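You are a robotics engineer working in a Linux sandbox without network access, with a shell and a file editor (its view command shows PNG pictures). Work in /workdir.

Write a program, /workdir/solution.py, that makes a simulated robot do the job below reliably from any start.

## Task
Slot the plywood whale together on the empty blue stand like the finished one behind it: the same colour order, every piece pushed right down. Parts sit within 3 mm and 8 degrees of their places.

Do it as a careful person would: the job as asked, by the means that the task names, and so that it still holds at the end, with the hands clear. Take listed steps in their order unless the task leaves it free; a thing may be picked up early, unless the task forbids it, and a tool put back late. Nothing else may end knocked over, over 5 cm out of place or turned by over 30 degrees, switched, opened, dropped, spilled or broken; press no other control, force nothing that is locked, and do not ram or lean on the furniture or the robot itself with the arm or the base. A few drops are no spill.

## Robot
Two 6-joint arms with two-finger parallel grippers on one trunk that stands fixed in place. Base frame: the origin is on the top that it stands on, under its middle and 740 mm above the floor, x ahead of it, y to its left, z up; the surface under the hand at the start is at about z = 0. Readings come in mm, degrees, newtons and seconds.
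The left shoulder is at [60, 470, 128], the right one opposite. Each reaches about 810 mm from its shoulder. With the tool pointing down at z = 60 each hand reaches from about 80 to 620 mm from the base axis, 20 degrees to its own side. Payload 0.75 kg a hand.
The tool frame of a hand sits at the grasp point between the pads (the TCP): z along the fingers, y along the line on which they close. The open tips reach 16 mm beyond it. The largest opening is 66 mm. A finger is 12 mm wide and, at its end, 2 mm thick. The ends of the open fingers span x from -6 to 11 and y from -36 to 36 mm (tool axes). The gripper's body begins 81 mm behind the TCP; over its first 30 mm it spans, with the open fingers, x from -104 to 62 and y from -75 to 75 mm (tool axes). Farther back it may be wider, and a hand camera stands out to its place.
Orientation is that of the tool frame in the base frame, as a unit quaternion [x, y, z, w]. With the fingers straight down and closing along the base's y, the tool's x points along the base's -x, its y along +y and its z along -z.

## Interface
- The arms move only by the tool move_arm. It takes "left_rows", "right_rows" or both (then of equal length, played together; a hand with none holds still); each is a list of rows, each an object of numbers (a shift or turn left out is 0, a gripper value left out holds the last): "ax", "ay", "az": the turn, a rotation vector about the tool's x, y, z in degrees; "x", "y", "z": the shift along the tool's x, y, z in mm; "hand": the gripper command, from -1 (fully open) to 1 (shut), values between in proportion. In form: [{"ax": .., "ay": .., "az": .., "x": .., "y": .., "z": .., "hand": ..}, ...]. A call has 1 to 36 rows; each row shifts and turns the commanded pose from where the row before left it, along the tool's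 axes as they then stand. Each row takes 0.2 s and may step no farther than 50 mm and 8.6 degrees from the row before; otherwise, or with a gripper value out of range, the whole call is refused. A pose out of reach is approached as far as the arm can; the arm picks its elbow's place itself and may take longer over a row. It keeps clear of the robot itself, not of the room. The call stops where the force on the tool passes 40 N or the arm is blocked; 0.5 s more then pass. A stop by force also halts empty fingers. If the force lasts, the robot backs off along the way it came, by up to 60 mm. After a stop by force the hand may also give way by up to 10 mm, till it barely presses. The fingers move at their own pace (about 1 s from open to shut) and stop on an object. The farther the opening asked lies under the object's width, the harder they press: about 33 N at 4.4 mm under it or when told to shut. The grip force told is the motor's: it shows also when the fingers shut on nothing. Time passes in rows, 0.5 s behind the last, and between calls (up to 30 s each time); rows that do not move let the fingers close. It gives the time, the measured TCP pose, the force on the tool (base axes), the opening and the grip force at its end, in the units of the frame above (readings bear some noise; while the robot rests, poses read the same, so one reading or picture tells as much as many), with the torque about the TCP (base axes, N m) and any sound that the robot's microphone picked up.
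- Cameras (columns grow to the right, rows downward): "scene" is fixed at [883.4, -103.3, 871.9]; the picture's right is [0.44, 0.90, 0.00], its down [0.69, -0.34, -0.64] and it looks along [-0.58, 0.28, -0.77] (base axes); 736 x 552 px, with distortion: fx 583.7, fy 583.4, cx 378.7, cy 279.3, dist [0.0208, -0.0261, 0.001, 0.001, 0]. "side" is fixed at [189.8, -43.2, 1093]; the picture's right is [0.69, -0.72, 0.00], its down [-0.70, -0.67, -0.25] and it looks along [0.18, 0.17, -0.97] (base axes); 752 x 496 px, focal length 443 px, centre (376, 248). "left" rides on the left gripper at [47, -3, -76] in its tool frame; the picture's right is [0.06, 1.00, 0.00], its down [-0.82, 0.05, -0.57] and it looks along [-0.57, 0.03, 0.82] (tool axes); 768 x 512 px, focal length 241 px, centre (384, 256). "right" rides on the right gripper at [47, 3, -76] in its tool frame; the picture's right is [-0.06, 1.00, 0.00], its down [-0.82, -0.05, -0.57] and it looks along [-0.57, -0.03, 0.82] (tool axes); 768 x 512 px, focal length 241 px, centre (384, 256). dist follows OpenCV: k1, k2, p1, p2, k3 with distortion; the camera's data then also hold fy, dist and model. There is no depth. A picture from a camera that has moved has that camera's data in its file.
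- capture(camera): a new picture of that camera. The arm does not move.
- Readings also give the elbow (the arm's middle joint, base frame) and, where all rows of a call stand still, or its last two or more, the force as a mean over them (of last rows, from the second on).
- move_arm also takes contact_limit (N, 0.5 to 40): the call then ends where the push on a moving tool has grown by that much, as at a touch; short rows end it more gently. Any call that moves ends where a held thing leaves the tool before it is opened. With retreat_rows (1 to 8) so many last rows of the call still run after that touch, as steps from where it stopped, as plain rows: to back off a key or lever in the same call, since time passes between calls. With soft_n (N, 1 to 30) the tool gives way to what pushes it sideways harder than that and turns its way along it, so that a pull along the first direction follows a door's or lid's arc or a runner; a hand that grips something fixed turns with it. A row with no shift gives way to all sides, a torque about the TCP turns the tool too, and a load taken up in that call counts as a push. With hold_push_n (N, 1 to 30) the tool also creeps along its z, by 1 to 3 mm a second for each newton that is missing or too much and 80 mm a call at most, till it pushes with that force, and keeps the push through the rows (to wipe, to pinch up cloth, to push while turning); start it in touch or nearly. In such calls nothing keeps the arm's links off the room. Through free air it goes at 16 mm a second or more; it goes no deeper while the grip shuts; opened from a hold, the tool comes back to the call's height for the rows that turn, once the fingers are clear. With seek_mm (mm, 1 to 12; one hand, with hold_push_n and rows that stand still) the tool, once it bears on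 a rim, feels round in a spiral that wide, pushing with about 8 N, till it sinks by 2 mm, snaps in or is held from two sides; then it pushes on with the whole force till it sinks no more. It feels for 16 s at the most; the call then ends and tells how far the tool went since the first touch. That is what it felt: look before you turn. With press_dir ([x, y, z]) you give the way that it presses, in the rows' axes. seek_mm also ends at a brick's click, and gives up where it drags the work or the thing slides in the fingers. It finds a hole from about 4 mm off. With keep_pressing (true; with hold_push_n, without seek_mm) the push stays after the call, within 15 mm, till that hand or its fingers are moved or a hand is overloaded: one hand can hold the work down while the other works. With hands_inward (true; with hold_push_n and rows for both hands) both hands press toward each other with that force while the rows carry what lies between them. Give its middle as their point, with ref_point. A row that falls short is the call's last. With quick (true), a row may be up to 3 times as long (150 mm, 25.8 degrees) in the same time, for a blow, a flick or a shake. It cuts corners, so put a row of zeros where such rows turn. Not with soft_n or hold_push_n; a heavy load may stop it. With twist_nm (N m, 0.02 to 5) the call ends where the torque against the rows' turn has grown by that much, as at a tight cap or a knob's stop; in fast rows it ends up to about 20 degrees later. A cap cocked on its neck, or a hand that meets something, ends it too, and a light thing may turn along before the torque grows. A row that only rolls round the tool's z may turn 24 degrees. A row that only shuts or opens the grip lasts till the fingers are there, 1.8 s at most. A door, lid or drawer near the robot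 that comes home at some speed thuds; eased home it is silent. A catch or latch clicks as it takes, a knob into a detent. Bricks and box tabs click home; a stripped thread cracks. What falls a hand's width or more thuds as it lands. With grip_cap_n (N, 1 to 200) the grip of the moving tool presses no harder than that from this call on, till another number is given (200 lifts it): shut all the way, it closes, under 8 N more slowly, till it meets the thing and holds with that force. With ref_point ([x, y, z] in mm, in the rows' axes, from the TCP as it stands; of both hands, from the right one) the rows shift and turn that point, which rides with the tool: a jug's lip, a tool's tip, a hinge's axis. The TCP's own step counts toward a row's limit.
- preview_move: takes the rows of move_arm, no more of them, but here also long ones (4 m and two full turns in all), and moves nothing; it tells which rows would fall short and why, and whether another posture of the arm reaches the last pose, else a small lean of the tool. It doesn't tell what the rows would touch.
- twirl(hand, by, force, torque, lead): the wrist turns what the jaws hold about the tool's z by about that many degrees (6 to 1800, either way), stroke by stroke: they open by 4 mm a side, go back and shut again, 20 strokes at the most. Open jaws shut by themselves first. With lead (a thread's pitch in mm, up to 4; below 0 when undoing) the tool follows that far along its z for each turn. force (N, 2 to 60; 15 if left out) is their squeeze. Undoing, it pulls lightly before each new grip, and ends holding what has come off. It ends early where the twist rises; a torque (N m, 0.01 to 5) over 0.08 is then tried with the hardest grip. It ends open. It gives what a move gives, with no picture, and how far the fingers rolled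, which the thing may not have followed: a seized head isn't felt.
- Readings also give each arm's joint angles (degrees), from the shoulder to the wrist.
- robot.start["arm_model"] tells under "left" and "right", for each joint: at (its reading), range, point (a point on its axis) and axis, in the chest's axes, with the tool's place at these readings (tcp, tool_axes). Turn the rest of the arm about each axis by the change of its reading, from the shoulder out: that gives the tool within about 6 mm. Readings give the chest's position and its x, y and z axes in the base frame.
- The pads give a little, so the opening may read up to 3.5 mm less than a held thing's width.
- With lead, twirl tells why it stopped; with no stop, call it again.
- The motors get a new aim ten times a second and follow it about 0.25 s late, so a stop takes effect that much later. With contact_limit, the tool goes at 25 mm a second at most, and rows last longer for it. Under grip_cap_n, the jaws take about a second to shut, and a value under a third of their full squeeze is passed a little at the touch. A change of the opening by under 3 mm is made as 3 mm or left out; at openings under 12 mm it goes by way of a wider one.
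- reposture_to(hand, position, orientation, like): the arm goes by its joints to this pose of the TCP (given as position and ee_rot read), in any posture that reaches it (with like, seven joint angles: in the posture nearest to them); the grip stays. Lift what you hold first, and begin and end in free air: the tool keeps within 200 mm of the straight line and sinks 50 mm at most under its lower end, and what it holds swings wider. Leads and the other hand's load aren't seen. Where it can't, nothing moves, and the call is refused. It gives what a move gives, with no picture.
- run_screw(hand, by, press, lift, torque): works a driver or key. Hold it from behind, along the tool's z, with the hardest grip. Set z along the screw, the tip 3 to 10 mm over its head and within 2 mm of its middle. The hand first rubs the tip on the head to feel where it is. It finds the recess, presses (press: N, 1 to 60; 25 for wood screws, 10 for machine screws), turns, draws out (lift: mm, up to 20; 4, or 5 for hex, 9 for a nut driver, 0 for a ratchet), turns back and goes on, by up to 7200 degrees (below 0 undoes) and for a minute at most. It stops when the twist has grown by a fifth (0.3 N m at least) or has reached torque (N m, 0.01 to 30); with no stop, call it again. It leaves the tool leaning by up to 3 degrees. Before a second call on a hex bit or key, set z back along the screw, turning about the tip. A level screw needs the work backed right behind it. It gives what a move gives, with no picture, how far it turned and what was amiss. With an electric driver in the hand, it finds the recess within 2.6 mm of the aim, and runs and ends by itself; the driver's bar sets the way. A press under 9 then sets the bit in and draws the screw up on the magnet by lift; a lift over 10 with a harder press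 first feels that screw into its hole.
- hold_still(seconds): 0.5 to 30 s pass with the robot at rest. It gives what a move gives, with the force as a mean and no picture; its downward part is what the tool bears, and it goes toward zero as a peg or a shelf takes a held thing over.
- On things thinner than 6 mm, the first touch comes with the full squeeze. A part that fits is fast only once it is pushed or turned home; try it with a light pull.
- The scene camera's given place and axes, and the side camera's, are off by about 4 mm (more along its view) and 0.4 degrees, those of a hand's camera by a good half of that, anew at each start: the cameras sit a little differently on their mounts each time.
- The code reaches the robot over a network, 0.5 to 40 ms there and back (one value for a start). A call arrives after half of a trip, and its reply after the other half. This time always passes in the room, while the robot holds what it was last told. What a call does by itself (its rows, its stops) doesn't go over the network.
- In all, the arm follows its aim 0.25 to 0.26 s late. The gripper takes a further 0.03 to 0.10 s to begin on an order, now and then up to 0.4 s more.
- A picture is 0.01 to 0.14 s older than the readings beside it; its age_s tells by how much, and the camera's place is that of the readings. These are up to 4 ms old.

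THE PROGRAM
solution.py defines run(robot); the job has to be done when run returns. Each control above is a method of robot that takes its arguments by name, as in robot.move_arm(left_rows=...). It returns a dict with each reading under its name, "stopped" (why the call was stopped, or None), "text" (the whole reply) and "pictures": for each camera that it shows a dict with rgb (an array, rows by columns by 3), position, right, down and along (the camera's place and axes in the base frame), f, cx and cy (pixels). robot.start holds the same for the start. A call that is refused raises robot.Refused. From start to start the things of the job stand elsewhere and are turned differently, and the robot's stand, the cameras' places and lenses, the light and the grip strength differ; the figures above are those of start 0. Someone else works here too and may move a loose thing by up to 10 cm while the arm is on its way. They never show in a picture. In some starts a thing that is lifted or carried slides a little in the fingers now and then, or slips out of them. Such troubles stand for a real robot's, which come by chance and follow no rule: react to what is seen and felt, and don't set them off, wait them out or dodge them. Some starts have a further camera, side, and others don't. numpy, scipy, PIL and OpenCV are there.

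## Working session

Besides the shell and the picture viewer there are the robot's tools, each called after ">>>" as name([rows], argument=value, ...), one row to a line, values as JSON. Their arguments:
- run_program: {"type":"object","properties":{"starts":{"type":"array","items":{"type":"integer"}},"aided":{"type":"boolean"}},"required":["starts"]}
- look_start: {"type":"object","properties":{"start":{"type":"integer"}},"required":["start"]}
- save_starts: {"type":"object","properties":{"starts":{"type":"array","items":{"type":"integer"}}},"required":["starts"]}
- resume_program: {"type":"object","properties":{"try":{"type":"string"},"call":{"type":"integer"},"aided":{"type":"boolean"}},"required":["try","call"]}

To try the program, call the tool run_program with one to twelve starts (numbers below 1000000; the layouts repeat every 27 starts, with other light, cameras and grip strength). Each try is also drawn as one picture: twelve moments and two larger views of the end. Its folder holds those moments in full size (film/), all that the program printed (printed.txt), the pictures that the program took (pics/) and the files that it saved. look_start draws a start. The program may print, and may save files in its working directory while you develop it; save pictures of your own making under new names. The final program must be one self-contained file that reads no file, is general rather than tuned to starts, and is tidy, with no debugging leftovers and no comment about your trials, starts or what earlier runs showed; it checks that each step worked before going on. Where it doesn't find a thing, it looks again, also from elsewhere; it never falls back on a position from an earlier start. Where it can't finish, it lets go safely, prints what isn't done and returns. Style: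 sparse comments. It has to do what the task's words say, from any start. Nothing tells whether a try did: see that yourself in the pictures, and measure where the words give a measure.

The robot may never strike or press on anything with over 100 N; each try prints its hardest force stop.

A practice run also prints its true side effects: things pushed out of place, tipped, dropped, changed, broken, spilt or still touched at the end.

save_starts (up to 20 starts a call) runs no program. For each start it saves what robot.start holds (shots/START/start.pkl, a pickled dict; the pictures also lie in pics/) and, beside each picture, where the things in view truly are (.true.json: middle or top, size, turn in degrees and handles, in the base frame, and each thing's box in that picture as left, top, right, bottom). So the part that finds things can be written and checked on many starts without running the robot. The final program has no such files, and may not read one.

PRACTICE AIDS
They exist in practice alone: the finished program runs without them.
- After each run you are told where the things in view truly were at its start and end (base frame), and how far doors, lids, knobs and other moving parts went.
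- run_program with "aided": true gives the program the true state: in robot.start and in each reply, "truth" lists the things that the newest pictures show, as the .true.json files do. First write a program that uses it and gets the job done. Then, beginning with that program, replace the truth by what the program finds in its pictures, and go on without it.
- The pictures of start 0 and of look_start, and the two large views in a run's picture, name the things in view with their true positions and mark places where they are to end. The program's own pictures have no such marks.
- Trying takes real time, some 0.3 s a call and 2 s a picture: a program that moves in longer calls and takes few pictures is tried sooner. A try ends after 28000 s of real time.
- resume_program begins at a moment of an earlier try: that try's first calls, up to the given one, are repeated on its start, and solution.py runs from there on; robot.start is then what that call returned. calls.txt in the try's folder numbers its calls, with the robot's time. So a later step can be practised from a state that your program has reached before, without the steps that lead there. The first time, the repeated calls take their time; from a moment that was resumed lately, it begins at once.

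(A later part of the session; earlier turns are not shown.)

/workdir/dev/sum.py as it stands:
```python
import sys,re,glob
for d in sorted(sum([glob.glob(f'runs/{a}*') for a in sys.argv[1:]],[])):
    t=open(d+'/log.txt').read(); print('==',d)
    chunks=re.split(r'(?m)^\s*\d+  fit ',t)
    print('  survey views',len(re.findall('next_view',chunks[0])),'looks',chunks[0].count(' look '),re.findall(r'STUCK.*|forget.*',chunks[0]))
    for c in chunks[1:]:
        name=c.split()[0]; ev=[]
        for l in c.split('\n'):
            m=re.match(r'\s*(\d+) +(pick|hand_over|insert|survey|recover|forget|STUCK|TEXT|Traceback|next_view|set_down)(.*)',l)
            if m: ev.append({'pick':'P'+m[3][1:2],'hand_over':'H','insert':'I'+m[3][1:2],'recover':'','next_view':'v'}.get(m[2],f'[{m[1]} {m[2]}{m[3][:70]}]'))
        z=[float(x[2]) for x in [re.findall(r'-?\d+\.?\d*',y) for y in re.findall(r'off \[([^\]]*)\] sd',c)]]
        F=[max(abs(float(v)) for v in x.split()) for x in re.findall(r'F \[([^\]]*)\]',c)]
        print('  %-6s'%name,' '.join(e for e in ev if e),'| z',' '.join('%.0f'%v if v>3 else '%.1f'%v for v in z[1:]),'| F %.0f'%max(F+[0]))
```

>>> run_program(starts=[15,16,18,19,20,21,23,25,26])

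```text
start 15: the program ran to its end; ended at 905 s after 430 calls; force stops 0; side effects: none; picture: runs/015_start15/film.png
truly, at the start (base frame, mm): blue whale stand middle [277.0, -103.0, 12.0], turned 88.0 degrees; whale body middle [148.0, -96.0, 78.0], turned 96.0 degrees; red whale rib middle [360.0, -354.0, 61.0], turned 102.0 degrees; orange whale rib middle [271.0, 112.0, 60.0], turned 80.0 degrees; yellow whale rib middle [285.0, 195.0, 58.0], turned 80.0 degrees; green whale rib middle [378.0, -436.0, 54.0], turned 102.0 degrees; blue whale rib middle [264.0, 70.0, 48.0], turned 80.0 degrees; purple whale rib middle [350.0, -313.0, 43.0], turned 102.0 degrees; whale tail middle [369.0, -395.0, 43.0], turned 102.0 degrees; whale spout middle [278.0, 153.0, 43.0], turned 80.0 degrees; grooved block middle [364.0, -375.0, 11.0], turned 102.0 degrees; grooved block middle [274.0, 132.0, 11.0], turned 80.0 degrees
truly, at the end (base frame, mm): blue whale stand middle [278.0, -102.0, 12.0], turned 88.0 degrees; whale body middle [278.0, -92.0, 78.0], turned 88.0 degrees; red whale rib middle [276.0, -167.0, 95.0], turned 88.0 degrees; orange whale rib middle [276.0, -139.0, 94.0], turned -92.0 degrees; yellow whale rib middle [277.0, -111.0, 92.0], turned -92.0 degrees; green whale rib middle [278.0, -83.0, 88.0], turned 87.0 degrees; blue whale rib middle [279.0, -56.0, 82.0], turned 88.0 degrees; purple whale rib middle [279.0, -28.0, 77.0], turned 88.0 degrees; whale tail middle [281.0, 29.0, 147.0], turned 88.0 degrees; whale spout middle [275.0, -197.0, 137.0], turned -92.0 degrees; grooved block middle [364.0, -375.0, 11.0], turned 102.0 degrees; grooved block middle [275.0, 135.0, 11.0], turned 80.0 degrees; finished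 whale model middle [27.0, -223.0, 92.0], turned 87.0 degrees
The whale is finished.
real 755 cpu 64 calls 430

start 16: the program ran to its end; ended at 861 s after 411 calls; force stops 0; side effects: none; picture: runs/015_start16/film.png
truly, at the start (base frame, mm): blue whale stand middle [240.0, 6.0, 12.0], turned -112.0 degrees; whale body middle [95.0, 132.0, 78.0], turned 95.0 degrees; red whale rib middle [113.0, -222.0, 61.0], turned 72.0 degrees; orange whale rib middle [294.0, 307.0, 60.0], turned 77.0 degrees; yellow whale rib middle [312.0, 389.0, 58.0], turned 77.0 degrees; green whale rib middle [88.0, -302.0, 54.0], turned 72.0 degrees; blue whale rib middle [285.0, 266.0, 48.0], turned 77.0 degrees; purple whale rib middle [126.0, -181.0, 43.0], turned 72.0 degrees; whale tail middle [100.0, -262.0, 43.0], turned 72.0 degrees; whale spout middle [303.0, 348.0, 43.0], turned 77.0 degrees; grooved block middle [299.0, 327.0, 11.0], turned 77.0 degrees; grooved block middle [107.0, -242.0, 11.0], turned 72.0 degrees; grooved rail middle [97.0, 116.0, 11.0], turned 95.0 degrees
truly, at the end (base frame, mm): blue whale stand middle [240.0, 6.0, 12.0], turned -112.0 degrees; whale body middle [237.0, -2.0, 78.0], turned -112.0 degrees; red whale rib middle [266.0, 67.0, 95.0], turned -112.0 degrees; orange whale rib middle [255.0, 42.0, 94.0], turned 67.0 degrees; yellow whale rib middle [244.0, 15.0, 92.0], turned 67.0 degrees; green whale rib middle [234.0, -10.0, 88.0], turned 68.0 degrees; blue whale rib middle [222.0, -36.0, 82.0], turned 67.0 degrees; purple whale rib middle [212.0, -62.0, 77.0], turned 68.0 degrees; whale tail middle [190.0, -114.0, 147.0], turned 68.0 degrees; whale spout middle [277.0, 95.0, 137.0], turned 68.0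 degrees; grooved block middle [298.0, 328.0, 11.0], turned 77.0 degrees; grooved block middle [107.0, -241.0, 11.0], turned 73.0 degrees
The whale is finished.
real 751 cpu 92 calls 411

start 18: the program ran to its end; ended at 903 s after 419 calls; force stops 0; side effects: none; picture: runs/015_start18/film.png
truly, at the start (base frame, mm): blue whale stand middle [285.0, -110.0, 12.0], turned 65.0 degrees; whale body middle [150.0, -97.0, 78.0], turned 91.0 degrees; red whale rib middle [245.0, -404.0, 61.0], turned 119.0 degrees; orange whale rib middle [216.0, 147.0, 60.0], turned 77.0 degrees; yellow whale rib middle [235.0, 228.0, 58.0], turned 77.0 degrees; green whale rib middle [285.0, -477.0, 54.0], turned 119.0 degrees; blue whale rib middle [206.0, 106.0, 48.0], turned 77.0 degrees; purple whale rib middle [225.0, -367.0, 43.0], turned 119.0 degrees; whale tail middle [265.0, -440.0, 43.0], turned 119.0 degrees; whale spout middle [225.0, 187.0, 43.0], turned 77.0 degrees; grooved block middle [255.0, -422.0, 11.0], turned 119.0 degrees; grooved rail middle [151.0, -112.0, 11.0], turned 91.0 degrees; grooved block middle [221.0, 167.0, 11.0], turned 77.0 degrees
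truly, at the end (base frame, mm): blue whale stand middle [285.0, -109.0, 12.0], turned 65.0 degrees; whale body middle [289.0, -101.0, 78.0], turned 65.0 degrees; red whale rib middle [257.0, -169.0, 95.0], turned 66.0 degrees; orange whale rib middle [269.0, -144.0, 94.0], turned 65.0 degrees; yellow whale rib middle [281.0, -119.0, 92.0], turned 65.0 degrees; green whale rib middle [293.0, -93.0, 88.0], turned 65.0 degrees; blue whale rib middle [305.0, -68.0, 82.0], turned 65.0 degrees; purple whale rib middle [316.0, -43.0, 77.0], turned -115.0 degrees; whale tail middle [340.0, 8.0, 147.0], turned 65.0 degrees; whale spout middle [244.0, -196.0, 137.0], turned 66.0 degrees; grooved block middle [255.0, -422.0, 11.0], turned 119.0 degrees; grooved block middle [221.0, 171.0, 11.0], turned 76.0 degrees; finished whale model middle [-32.0, -237.0, 92.0], turned 125.0 degrees
no way for the left arm
no way for the left arm
The whale is finished.
real 822 cpu 116 calls 419

start 19: the program ran to its end; ended at 931 s after 437 calls; force stops 0; side effects: none; picture: runs/015_start19/film.png
truly, at the start (base frame, mm): blue whale stand middle [135.0, -2.0, 12.0], turned -88.0 degrees; whale body middle [275.0, -73.0, 78.0], turned -71.0 degrees; red whale rib middle [193.0, 230.0, 61.0], turned -113.0 degrees; orange whale rib middle [56.0, -216.0, 60.0], turned -104.0 degrees; yellow whale rib middle [37.0, -297.0, 58.0], turned -104.0 degrees; green whale rib middle [226.0, 307.0, 54.0], turned -113.0 degrees; blue whale rib middle [66.0, -175.0, 48.0], turned -104.0 degrees; purple whale rib middle [177.0, 191.0, 43.0], turned -113.0 degrees; whale tail middle [210.0, 268.0, 43.0], turned -113.0 degrees; whale spout middle [47.0, -256.0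, 43.0], turned -104.0 degrees; grooved rail middle [270.0, -58.0, 11.0], turned -71.0 degrees; grooved block middle [202.0, 249.0, 11.0], turned -113.0 degrees; finished whale model middle [429.0, 337.0, 92.0], turned -67.0 degrees; grooved block middle [51.0, -236.0, 11.0], turned -104.0 degrees
truly, at the end (base frame, mm): blue whale stand middle [136.0, -2.0, 12.0], turned -88.0 degrees; whale body middle [136.0, -11.0, 78.0], turned -88.0 degrees; red whale rib middle [133.0, 64.0, 95.0], turned -88.0 degrees; orange whale rib middle [134.0, 36.0, 94.0], turned 94.0 degrees; yellow whale rib middle [135.0, 8.0, 92.0], turned 92.0 degrees; green whale rib middle [136.0, -20.0, 88.0], turned -88.0 degrees; blue whale rib middle [137.0, -48.0, 82.0], turned -88.0 degrees; purple whale rib middle [138.0, -76.0, 77.0], turned 92.0 degrees; whale tail middle [140.0, -132.0, 147.0], turned 93.0 degrees; whale spout middle [132.0, 94.0, 137.0], turned -88.0 degrees; finished whale model middle [429.0, 337.0, 92.0], turned -67.0 degrees; grooved block middle [201.0, 248.0, 11.0], turned -113.0 degrees; grooved block middle [51.0, -239.0, 11.0], turned -104.0 degrees
The whale is finished.
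real 804 cpu 85 calls 437

start 20: the program ran to its end; ended at 866 s after 421 calls; force stops 0; side effects: none; picture: runs/015_start20/film.png
truly, at the start (base frame, mm): blue whale stand middle [291.0, -128.0, 12.0], turned 105.0 degrees; whale body middle [133.0, -170.0, 78.0], turned 91.0 degrees; red whale rib middle [367.0, -367.0, 61.0], turned 125.0 degrees; orange whale rib middle [297.0, 183.0, 60.0], turned 115.0 degrees; yellow whale rib middle [262.0, 259.0, 58.0], turned 115.0 degrees; green whale rib middle [415.0, -436.0, 54.0], turned 125.0 degrees; blue whale rib middle [315.0, 145.0, 48.0], turned 115.0 degrees; purple whale rib middle [343.0, -333.0, 43.0], turned 125.0 degrees; whale tail middle [391.0, -401.0, 43.0], turned 125.0 degrees; whale spout middle [280.0, 221.0, 43.0], turned 115.0 degrees; grooved block middle [288.0, 202.0, 11.0], turned 115.0 degrees; grooved rail middle [133.0, -185.0, 11.0], turned 91.0 degrees; grooved block middle [379.0, -384.0, 11.0], turned 125.0 degrees; finished whale model middle [-91.0, -218.0, 92.0], turned 119.0 degrees
truly, at the end (base frame, mm): blue whale stand middle [293.0, -126.0, 12.0], turned 106.0 degrees; whale body middle [290.0, -117.0, 78.0], turned 106.0 degrees; red whale rib middle [310.0, -190.0, 95.0], turned 105.0 degrees; orange whale rib middle [303.0, -163.0, 94.0], turned 106.0 degrees; yellow whale rib middle [295.0, -136.0, 92.0], turned -74.0 degrees; green whale rib middle [287.0, -109.0, 88.0], turned 106.0 degrees; blue whale rib middle [280.0, -82.0, 82.0], turned 105.0 degrees; purple whale rib middle [273.0, -55.0, 77.0], turned -76.0 degrees; whale tail middle [258.0, -1.0, 147.0], turned 105.0 degrees; whale spout middle [318.0, -219.0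, 137.0], turned -74.0 degrees; grooved block middle [379.0, -384.0, 11.0], turned 125.0 degrees; grooved block middle [288.0, 202.0, 11.0], turned 114.0 degrees; grooved rail middle [133.0, -185.0, 11.0], turned 91.0 degrees
the spout isn't in the fingers
The whale is finished.
real 745 cpu 70 calls 421

start 21: the program ran to its end; ended at 2829 s after 844 calls; force stops 0; side effects: none; picture: runs/015_start21/film.png
truly, at the start (base frame, mm): blue whale stand middle [249.0, 82.0, 12.0], turned 97.0 degrees; whale body middle [123.0, 161.0, 78.0], turned 81.0 degrees; red whale rib middle [298.0, -190.0, 61.0], turned 54.0 degrees; orange whale rib middle [228.0, 341.0, 60.0], turned 93.0 degrees; yellow whale rib middle [224.0, 425.0, 58.0], turned 93.0 degrees; green whale rib middle [248.0, -258.0, 54.0], turned 54.0 degrees; blue whale rib middle [230.0, 299.0, 48.0], turned 93.0 degrees; purple whale rib middle [323.0, -156.0, 43.0], turned 54.0 degrees; whale tail middle [273.0, -224.0, 43.0], turned 54.0 degrees; whale spout middle [226.0, 383.0, 43.0], turned 93.0 degrees; grooved block middle [286.0, -207.0, 11.0], turned 54.0 degrees; grooved block middle [227.0, 362.0, 11.0], turned 93.0 degrees; grooved rail middle [121.0, 146.0, 11.0], turned 81.0 degrees; finished whale model middle [75.0, -219.0, 92.0], turned 86.0 degrees
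truly, at the end (base frame, mm): blue whale stand middle [384.0, -172.0, 28.0], turned -68.0 degrees; whale body middle [411.0, -171.0, 88.0], turned -68.0 degrees; red whale rib middle [298.0, -206.0, 61.0], turned 54.0 degrees; orange whale rib middle [228.0, 341.0, 60.0], turned 93.0 degrees; yellow whale rib middle [224.0, 425.0, 58.0], turned 93.0 degrees; green whale rib middle [243.0, -277.0, 54.0], turned 54.0 degrees; blue whale rib middle [36.0, 323.0, 3.0], turned 61.0 degrees; purple whale rib middle [436.0, -232.0, 87.0], turned -68.0 degrees; whale tail middle [268.0, -243.0, 43.0], turned 54.0 degrees; whale spout middle [226.0, 383.0, 43.0], turned 93.0 degrees; grooved block middle [227.0, 362.0, 11.0], turned 93.0 degrees; grooved block middle [281.0, -225.0, 11.0], turned 54.0 degrees; finished whale model middle [75.0, -219.0, 92.0], turned 86.0 degrees; grooved rail middle [120.0, 146.0, 11.0], turned 81.0 degrees
the left arm can't reach
the blue rib isn't where it was
the blue rib isn't where it was
the blue rib isn't where it was
the blue rib has moved
no way for the left arm
the stand isn't where it was
can't find the stand
can't find the stand
can't find the stand
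can't find the stand
can't find the stand
can't find the stand
can't find the stand
can't find the stand, body
can't find the stand, purple rib
can't find the stand
can't find the stand
can't find the stand
can't find the stand
can't find the stand
can't find the stand
can't find the stand
can't find the stand, body
can't find the stand, purple rib
can't find the stand
can't find the stand
can't find the stand
can't find the stand
can't find the stand
can't find the stand
can't find the stand
Not in place: body, red rib, orange rib, yellow rib, green rib, blue rib, purple rib, spout, tail
real 2583 cpu 546 calls 844

start 23: the program ran to its end; ended at 841 s after 417 calls; force stops 0; side effects: none; picture: runs/015_start23/film.png
truly, at the start (base frame, mm): blue whale stand middle [240.0, 126.0, 12.0], turned 93.0 degrees; whale body middle [140.0, 179.0, 78.0], turned 90.0 degrees; red whale rib middle [331.0, -163.0, 61.0], turned 72.0 degrees; orange whale rib middle [319.0, 351.0, 60.0], turned 84.0 degrees; yellow whale rib middle [328.0, 434.0, 58.0], turned 84.0 degrees; green whale rib middle [305.0, -243.0, 54.0], turned 72.0 degrees; blue whale rib middle [315.0, 309.0, 48.0], turned 84.0 degrees; purple whale rib middle [344.0, -123.0, 43.0], turned 72.0 degrees; whale tail middle [318.0, -203.0, 43.0], turned 72.0 degrees; whale spout middle [324.0, 393.0, 43.0], turned 84.0 degrees; grooved block middle [325.0, -183.0, 11.0], turned 72.0 degrees; grooved rail middle [140.0, 164.0, 11.0], turned 90.0 degrees; grooved block middle [322.0, 372.0, 11.0], turned 84.0 degrees
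truly, at the end (base frame, mm): blue whale stand middle [240.0, 125.0, 12.0], turned 93.0 degrees; whale body middle [239.0, 134.0, 78.0], turned 93.0 degrees; red whale rib middle [243.0, 59.0, 95.0], turned 92.0 degrees; orange whale rib middle [242.0, 87.0, 94.0], turned 93.0 degrees; yellow whale rib middle [240.0, 115.0, 92.0], turned 94.0 degrees; green whale rib middle [239.0, 143.0, 88.0], turned -87.0 degrees; blue whale rib middle [238.0, 171.0, 82.0], turned -87.0 degrees; purple whale rib middle [236.0, 198.0, 77.0], turned 93.0 degrees; whale tail middle [233.0, 255.0, 147.0], turned -87.0 degrees; whale spout middle [245.0, 29.0, 137.0], turned 93.0 degrees; grooved block middle [322.0, 372.0, 11.0], turned 84.0 degrees; grooved block middle [324.0, -184.0, 11.0], turned 72.0 degrees; grooved rail middle [140.0, 164.0, 11.0], turned 90.0 degrees
The whale is finished.
real 734 cpu 67 calls 417

start 25: the program ran to its end; ended at 888 s after 442 calls; force stops 0; side effects: none; picture: runs/015_start25/film.png
truly, at the start (base frame, mm): blue whale stand middle [276.0, 46.0, 12.0], turned 79.0 degrees; whale body middle [136.0, 114.0, 78.0], turned 85.0 degrees; red whale rib middle [263.0, -190.0, 61.0], turned 91.0 degrees; orange whale rib middle [282.0, 394.0, 60.0], turned 117.0 degrees; yellow whale rib middle [244.0, 468.0, 58.0], turned 117.0 degrees; green whale rib middle [264.0, -274.0, 54.0], turned 91.0 degrees; blue whale rib middle [301.0, 356.0, 48.0], turned 117.0 degrees; purple whale rib middle [263.0, -148.0, 43.0], turned 91.0 degrees; whale tail middle [264.0, -232.0, 43.0], turned 91.0 degrees; whale spout middle [263.0, 431.0, 43.0], turned 117.0 degrees; grooved block middle [272.0, 412.0, 11.0],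 turned 117.0 degrees; grooved block middle [264.0, -211.0, 11.0], turned 91.0 degrees
truly, at the end (base frame, mm): blue whale stand middle [278.0, 44.0, 12.0], turned 77.0 degrees; whale body middle [280.0, 53.0, 78.0], turned 77.0 degrees; red whale rib middle [262.0, -20.0, 95.0], turned 77.0 degrees; orange whale rib middle [269.0, 7.0, 94.0], turned 76.0 degrees; yellow whale rib middle [275.0, 34.0, 92.0], turned 77.0 degrees; green whale rib middle [282.0, 61.0, 88.0], turned -103.0 degrees; blue whale rib middle [288.0, 88.0, 82.0], turned 76.0 degrees; purple whale rib middle [295.0, 116.0, 77.0], turned -103.0 degrees; whale tail middle [307.0, 170.0, 147.0], turned -103.0 degrees; whale spout middle [256.0, -50.0, 137.0], turned 77.0 degrees; grooved block middle [272.0, 414.0, 11.0], turned 117.0 degrees; grooved block middle [264.0, -211.0, 11.0], turned 91.0 degrees; finished whale model middle [26.0, -217.0, 92.0], turned 106.0 degrees
The whale is finished.
real 792 cpu 81 calls 442

start 26: the program ran to its end; ended at 12 s after 3 calls; force stops 0; side effects: none; picture: runs/015_start26/film.png
truly, at the start (base frame, mm): blue whale stand middle [127.0, -114.0, 12.0], turned 79.0 degrees; whale body middle [265.0, -147.0, 78.0], turned -89.0 degrees; red whale rib middle [45.0, 188.0, 61.0], turned -99.0 degrees; orange whale rib middle [235.0, -382.0, 60.0], turned -63.0 degrees; yellow whale rib middle [273.0, -457.0, 58.0], turned -63.0 degrees; green whale rib middle [58.0, 271.0, 54.0], turned -99.0 degrees; blue whale rib middle [216.0, -344.0, 48.0], turned -63.0 degrees; purple whale rib middle [38.0, 147.0, 43.0], turned -99.0 degrees; whale tail middle [52.0, 230.0, 43.0], turned -99.0 degrees; whale spout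 middle [254.0, -419.0, 43.0], turned -63.0 degrees; grooved rail middle [265.0, -132.0, 11.0], turned -89.0 degrees; finished whale model middle [434.0, 62.0, 92.0], turned -90.0 degrees; grooved block middle [244.0, -400.0, 11.0], turned -63.0 degrees; grooved block middle [48.0, 209.0, 11.0], turned -99.0 degrees
truly, at the end (base frame, mm): blue whale stand middle [127.0, -114.0, 12.0], turned 79.0 degrees; whale body middle [265.0, -147.0, 78.0], turned -89.0 degrees; red whale rib middle [45.0, 188.0, 61.0], turned -99.0 degrees; orange whale rib middle [235.0, -382.0, 60.0], turned -63.0 degrees; yellow whale rib middle [273.0, -457.0, 58.0], turned -63.0 degrees; green whale rib middle [58.0, 271.0, 54.0], turned -99.0 degrees; blue whale rib middle [216.0, -344.0, 48.0], turned -63.0 degrees; purple whale rib middle [38.0, 147.0, 43.0], turned -99.0 degrees; whale tail middle [52.0, 230.0, 43.0], turned -99.0 degrees; whale spout middle [254.0, -419.0, 43.0], turned -63.0 degrees; grooved block middle [244.0, -400.0, 11.0], turned -63.0 degrees; grooved rail middle [265.0, -132.0, 11.0], turned -89.0 degrees; grooved block middle [48.0, 209.0, 11.0], turned -99.0 degrees
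the left arm was stopped: stopped in row 8 (left hand): the arm was blocked; the commanded pose is now the measured one
Not in place: body, red rib, orange rib, yellow rib, green rib, blue rib, purple rib, spout, tail
real 7 cpu 1 calls 3
```

```bash
cd /workdir; python3 dev/sum.py 015 | cut -c1-400; cat runs/015_start26/log.txt | cut -c1-400; cat runs/015_start26/printed.txt
```

```text
== runs/015_start15
  survey views 0 looks 11 []
  body   Pr Ir | z 21 7 0.3 0.3 | F 6
  purple Pr Ir | z 70 58 40 19 -0.1 0.3 | F 7
  blue   Pl Il | z 83 69 44 22 -0.2 0.2 | F 11
  green  Pr Ir | z 93 80 51 30 0.0 -0.4 | F 7
  yellow Pl H Ir | z 100 87 54 35 -0.3 0.1 | F 6
  orange Pl H Ir | z 104 92 57 38 -1.0 -0.9 | F 4
  red    Pr Ir | z 105 93 57 40 -0.5 -0.1 | F 5
  spout  Pl H Ir | z 42 30 24 7 0.6 -0.1 | F 4
  tail   Pr Ir | z 32 26 22 6 -0.4 -0.1 0.0 | F 15
== runs/015_start16
  survey views 0 looks 12 []
  body   Pl Il | z 20 16 21 8 0.3 0.1 | F 13
  purple Pr Ir | z 70 59 40 21 -0.3 -0.4 | F 5
  blue   Pl Il | z 80 71 45 25 10 6 2.3 0.6 | F 7
  green  Pr Ir | z 90 80 52 32 -0.8 -0.8 | F 8
  yellow Pl Il | z 102 86 52 31 -3.2 -2.9 | F 10
  orange Pl Il | z 108 92 55 36 -1.0 -1.3 | F 6
  red    Pr H Il | z 104 93 57 40 -1.4 -1.3 | F 6
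  spout  Pl Il | z 44 31 24 6 -0.8 -0.7 | F 6
  tail   Pr Ir | z 40 29 24 8 0.2 0.6 0.8 | F 8
== runs/015_start18
  survey views 0 looks 12 []
  body   Pr Ir | z 20 9 0.1 0.2 | F 8
  purple Pr Ir [75 STUCK no way for the left arm] Ir [77 STUCK no way for the left arm] Ir | z 72 60 38 20 0.2 -0.3 | F 11
  blue   Pl Il | z 82 70 44 27 -0.1 0.1 | F 9
  green  Pr Ir | z 91 77 50 30 -0.7 -0.7 | F 7
  yellow Pl Il | z 106 85 52 34 -3.1 -2.5 | F 13
  orange Pl Il | z 105 91 59 36 -1.4 -3.5 | F 13
  red    Pr Ir | z 106 93 57 40 -1.6 -0.9 | F 4
  spout  Pl Il | z 36 30 21 9 -0.1 -0.4 | F 16
  tail   Pr H Il | z 41 31 24 19 23 8 0.5 0.5 0.3 | F 9
== runs/015_start19
  survey views 0 looks 12 []
  body   Pr Ir | z 22 8 -0.1 0.1 | F 6
  purple Pl H Ir | z 70 58 41 20 -3.3 0.4 | F 6
  blue   Pr Ir | z 82 69 43 25 -2.7 -2.4 | F 6
  green  Pl Il | z 90 77 49 29 -1.1 -0.8 | F 10
  yellow Pr Ir | z 101 83 54 35 -1.6 -1.1 | F 9
  orange Pr Ir | z 106 96 111 93 57 38 -0.8 -1.5 | F 15
  red    Pl Il | z 104 93 56 39 -1.5 -1.2 | F 7
  spout  Pr H Il | z 42 30 24 7 -0.6 -0.9 | F 4
  tail   Pl H Ir | z 39 28 24 7 -0.5 0.2 0.1 | F 6
== runs/015_start20
  survey views 0 looks 11 []
  body   Pr Ir | z 19 8 0.4 0.2 | F 5
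  purple Pr Ir | z 68 60 40 21 0.2 0.1 | F 6
  blue   Pr Ir | z 83 70 46 24 0.1 0.3 | F 17
  green  Pr Ir | z 92 79 51 31 -0.9 -0.6 | F 5
  yellow Pl H Ir | z 100 88 55 34 -0.2 -0.3 | F 5
  orange Pr Ir | z 103 93 57 39 0.1 0.2 | F 10
  red    Pr Ir | z 104 93 57 39 0.0 -0.2 | F 6
  spout  Pl H [333 STUCK the spout isn't in the fingers] H Ir | z 43 32 24 7 0.8 -0.1 | F 7
  tail   Pr Ir | z 40 28 23 8 -1.1 -0.0 0.1 | F 8
== runs/015_start21
  survey views 0 looks 11 []
  body   Pl Il | z 21 8 0.0 0.1 | F 5
  purple Pl Il | z 71 59 38 20 0.2 -0.1 | F 12
  blue   Pl Il [134 STUCK the left arm can't reach] H [139 TEXT None clock: 315.5 | left_position: [358.7, -52.4, 355.2] | left_ee_ro] [141 STUCK the blue rib isn't where it was] H [145 STUCK the blue rib isn't where it was] H [149 STUCK the blue rib isn't where it was] H [155 STUCK the blue rib has moved] H H [172 STUCK no way for the left arm] H Il [195 forget stand] [195 STUCK the stand isn't w
  green  [227 survey green rib] v v v v v v v v v v [252 STUCK can't find the stand] | z  | F 10
  yellow [252 survey yellow rib] v v v v v v v v v v [277 STUCK can't find the stand] | z  | F 5
  orange [277 survey orange rib] v v v v v v v v v v [302 STUCK can't find the stand] | z  | F 5
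  red    [302 survey red rib] v v v v v v v v v v [327 STUCK can't find the stand] | z  | F 7
  spout  [327 survey spout] v v v v v v v v v v [352 STUCK can't find the stand] | z  | F 5
  tail   [352 survey tail] v v v v v v v v v v [380 STUCK can't find the stand] | z  | F 6
  body   [384 survey body] v v v v v v v v v v [407 STUCK can't find the stand, body] | z  | F 5
  purple [407 survey purple rib] v v v v v v v v v v [432 STUCK can't find the stand, purple rib] | z  | F 6
  blue   [432 survey blue rib] v v v v v v v v v v [456 STUCK can't find the stand] | z  | F 5
  green  [456 survey green rib] v v v v v v v v v v [481 STUCK can't find the stand] | z  | F 5
  yellow [481 survey yellow rib] v v v v v v v v v v [505 STUCK can't find the stand] | z  | F 5
  orange [505 survey orange rib] v v v v v v v v v v [531 STUCK can't find the stand] | z  | F 7
  red    [531 survey red rib] v v v v v v v v v v [554 STUCK can't find the stand] | z  | F 9
  spout  [554 survey spout] v v v v v v v v v v [580 STUCK can't find the stand] | z  | F 6
  tail   [580 survey tail] v v v v v v v v v v [606 STUCK can't find the stand] | z  | F 7
  body   [610 survey body] v v v v v v v v v v [636 STUCK can't find the stand, body] | z  | F 5
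  purple [636 survey purple rib] v v v v v v v v v v [662 STUCK can't find the stand, purple rib] | z  | F 10
  blue   [662 survey blue rib] v v v v v v v v v v [689 STUCK can't find the stand] | z  | F 7
  green  [689 survey green rib] v v v v v v v v v v [715 STUCK can't find the stand] | z  | F 6
  yellow [715 survey yellow rib] v v v v v v v v v v [739 STUCK can't find the stand] | z  | F 4
  orange [739 survey orange rib] v v v v v v v v v v [764 STUCK can't find the stand] | z  | F 4
  red    [764 survey red rib] v v v v v v v v v v [788 STUCK can't find the stand] | z  | F 6
  spout  [788 survey spout] v v v v v v v v v v [811 STUCK can't find the stand] | z  | F 6
  tail   [811 survey tail] v v v v v v v v v v [837 STUCK can't find the stand] | z  | F 6
== runs/015_start23
  survey views 1 looks 13 []
  body   Pl Il | z 20 7 0.6 0.4 | F 4
  purple Pl Il | z 71 59 40 18 -2.8 -0.8 | F 10
  blue   Pl Il | z 83 70 44 24 -1.0 -0.9 | F 8
  green  Pr H Il | z 90 81 50 29 -2.6 -2.4 | F 6
  yellow Pl Il | z 98 88 56 36 -2.1 -1.7 | F 6
  orange Pl Il | z 104 92 57 39 -2.5 -2.2 | F 7
  red    Pr Ir | z 104 97 105 95 63 40 -0.5 -0.4 | F 16
  spout  Pl Il | z 42 31 20 7 -1.1 -0.7 | F 8
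  tail   Pr H Il | z 39 28 24 8 -0.4 -0.1 0.1 | F 8
== runs/015_start25
  survey views 0 looks 12 []
  body   Pl Il | z 21 8 0.5 0.5 | F 7
  purple Pr H Il | z 69 59 39 21 -0.3 0.4 | F 5
  blue   Pl Il | z 80 69 43 24 -2.3 0.7 | F 5
  green  Pr H Il | z 91 77 49 30 -1.2 -0.8 | F 5
  yellow Pl Il | z 97 87 55 44 51 37 -2.2 -1.3 | F 11
  orange Pl Il | z 103 92 57 40 -0.2 -0.0 | F 6
  red    Pr Ir | z 106 95 57 39 -0.1 -0.2 | F 10
  spout  Pl Il | z 45 30 21 6 -0.6 -0.3 | F 13
  tail   Pr H Il | z 40 29 24 8 -0.2 0.3 0.6 | F 8
== runs/015_start26
  survey views 0 looks 0 ['STUCK the left arm was stopped: stopped in row 8 (left hand): the arm was blocked; the commanded pose is now the measured one']
  0  park left
  1    TEXT stopped in row 8 (left hand): the arm was blocked; the commanded pose is now the measured one clock: 2.4 | left_position: [330.7, 27.7, 186.0] | left_ee_rot: [0.011, 0.997, 0.066, -0.041] | left_ft_force: [0.0, -1.6, -4.0] | left_ft_torque: [-2.7, -1.89, 0.01] | left_finger_gap: 65.9 | left_grasp_force: 0.0 | left_joint angles: [58.5, 53.7, 0.0, 11.5, 0.0, 123.7, 57.2] | left_elbow: [2
  1    STUCK the left arm was stopped: stopped in row 8 (left hand): the arm was blocked; the commanded pose is now the measured one
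  1  recover
  1  park left
  2    > l 27 free miss [-3.8  4.7  7.2] [-2.53 -0.81 -0.82  1.78  1.23 -2.15] gap 65.9 F [2. 1. 2.] q [  2 -36 114   2  81  -2]
  2  park right
  3    > r 10 free miss [ 0.4  0.4 -1.1] [-0.12  0.23  0.01  0.26  0.03 -0.36] gap 65.9 F [-0.  2. -1.] q [  5 -35 115   0  80   0]
  3  left base [ 60. 470. 128.   0.   0.   0.] off [0. 0. 0. 0. 0. 0.] cam [ 47.09  -3.33 -75.15] fr [0.09 0.2  0.27 0.18 0.2  0.17]
  3  right base [  60. -470.  128.    0.    0.    0.] off [0. 0. 0. 0. 0. 0.] cam [ 47.16   3.3  -75.65] fr [0.11 0.23 0.25 0.17 0.17 0.18]
the left arm was stopped: stopped in row 8 (left hand): the arm was blocked; the commanded pose is now the measured one
Not in place: body, red rib, orange rib, yellow rib, green rib, blue rib, purple rib, spout, tail
real 7 cpu 1 calls 3
```

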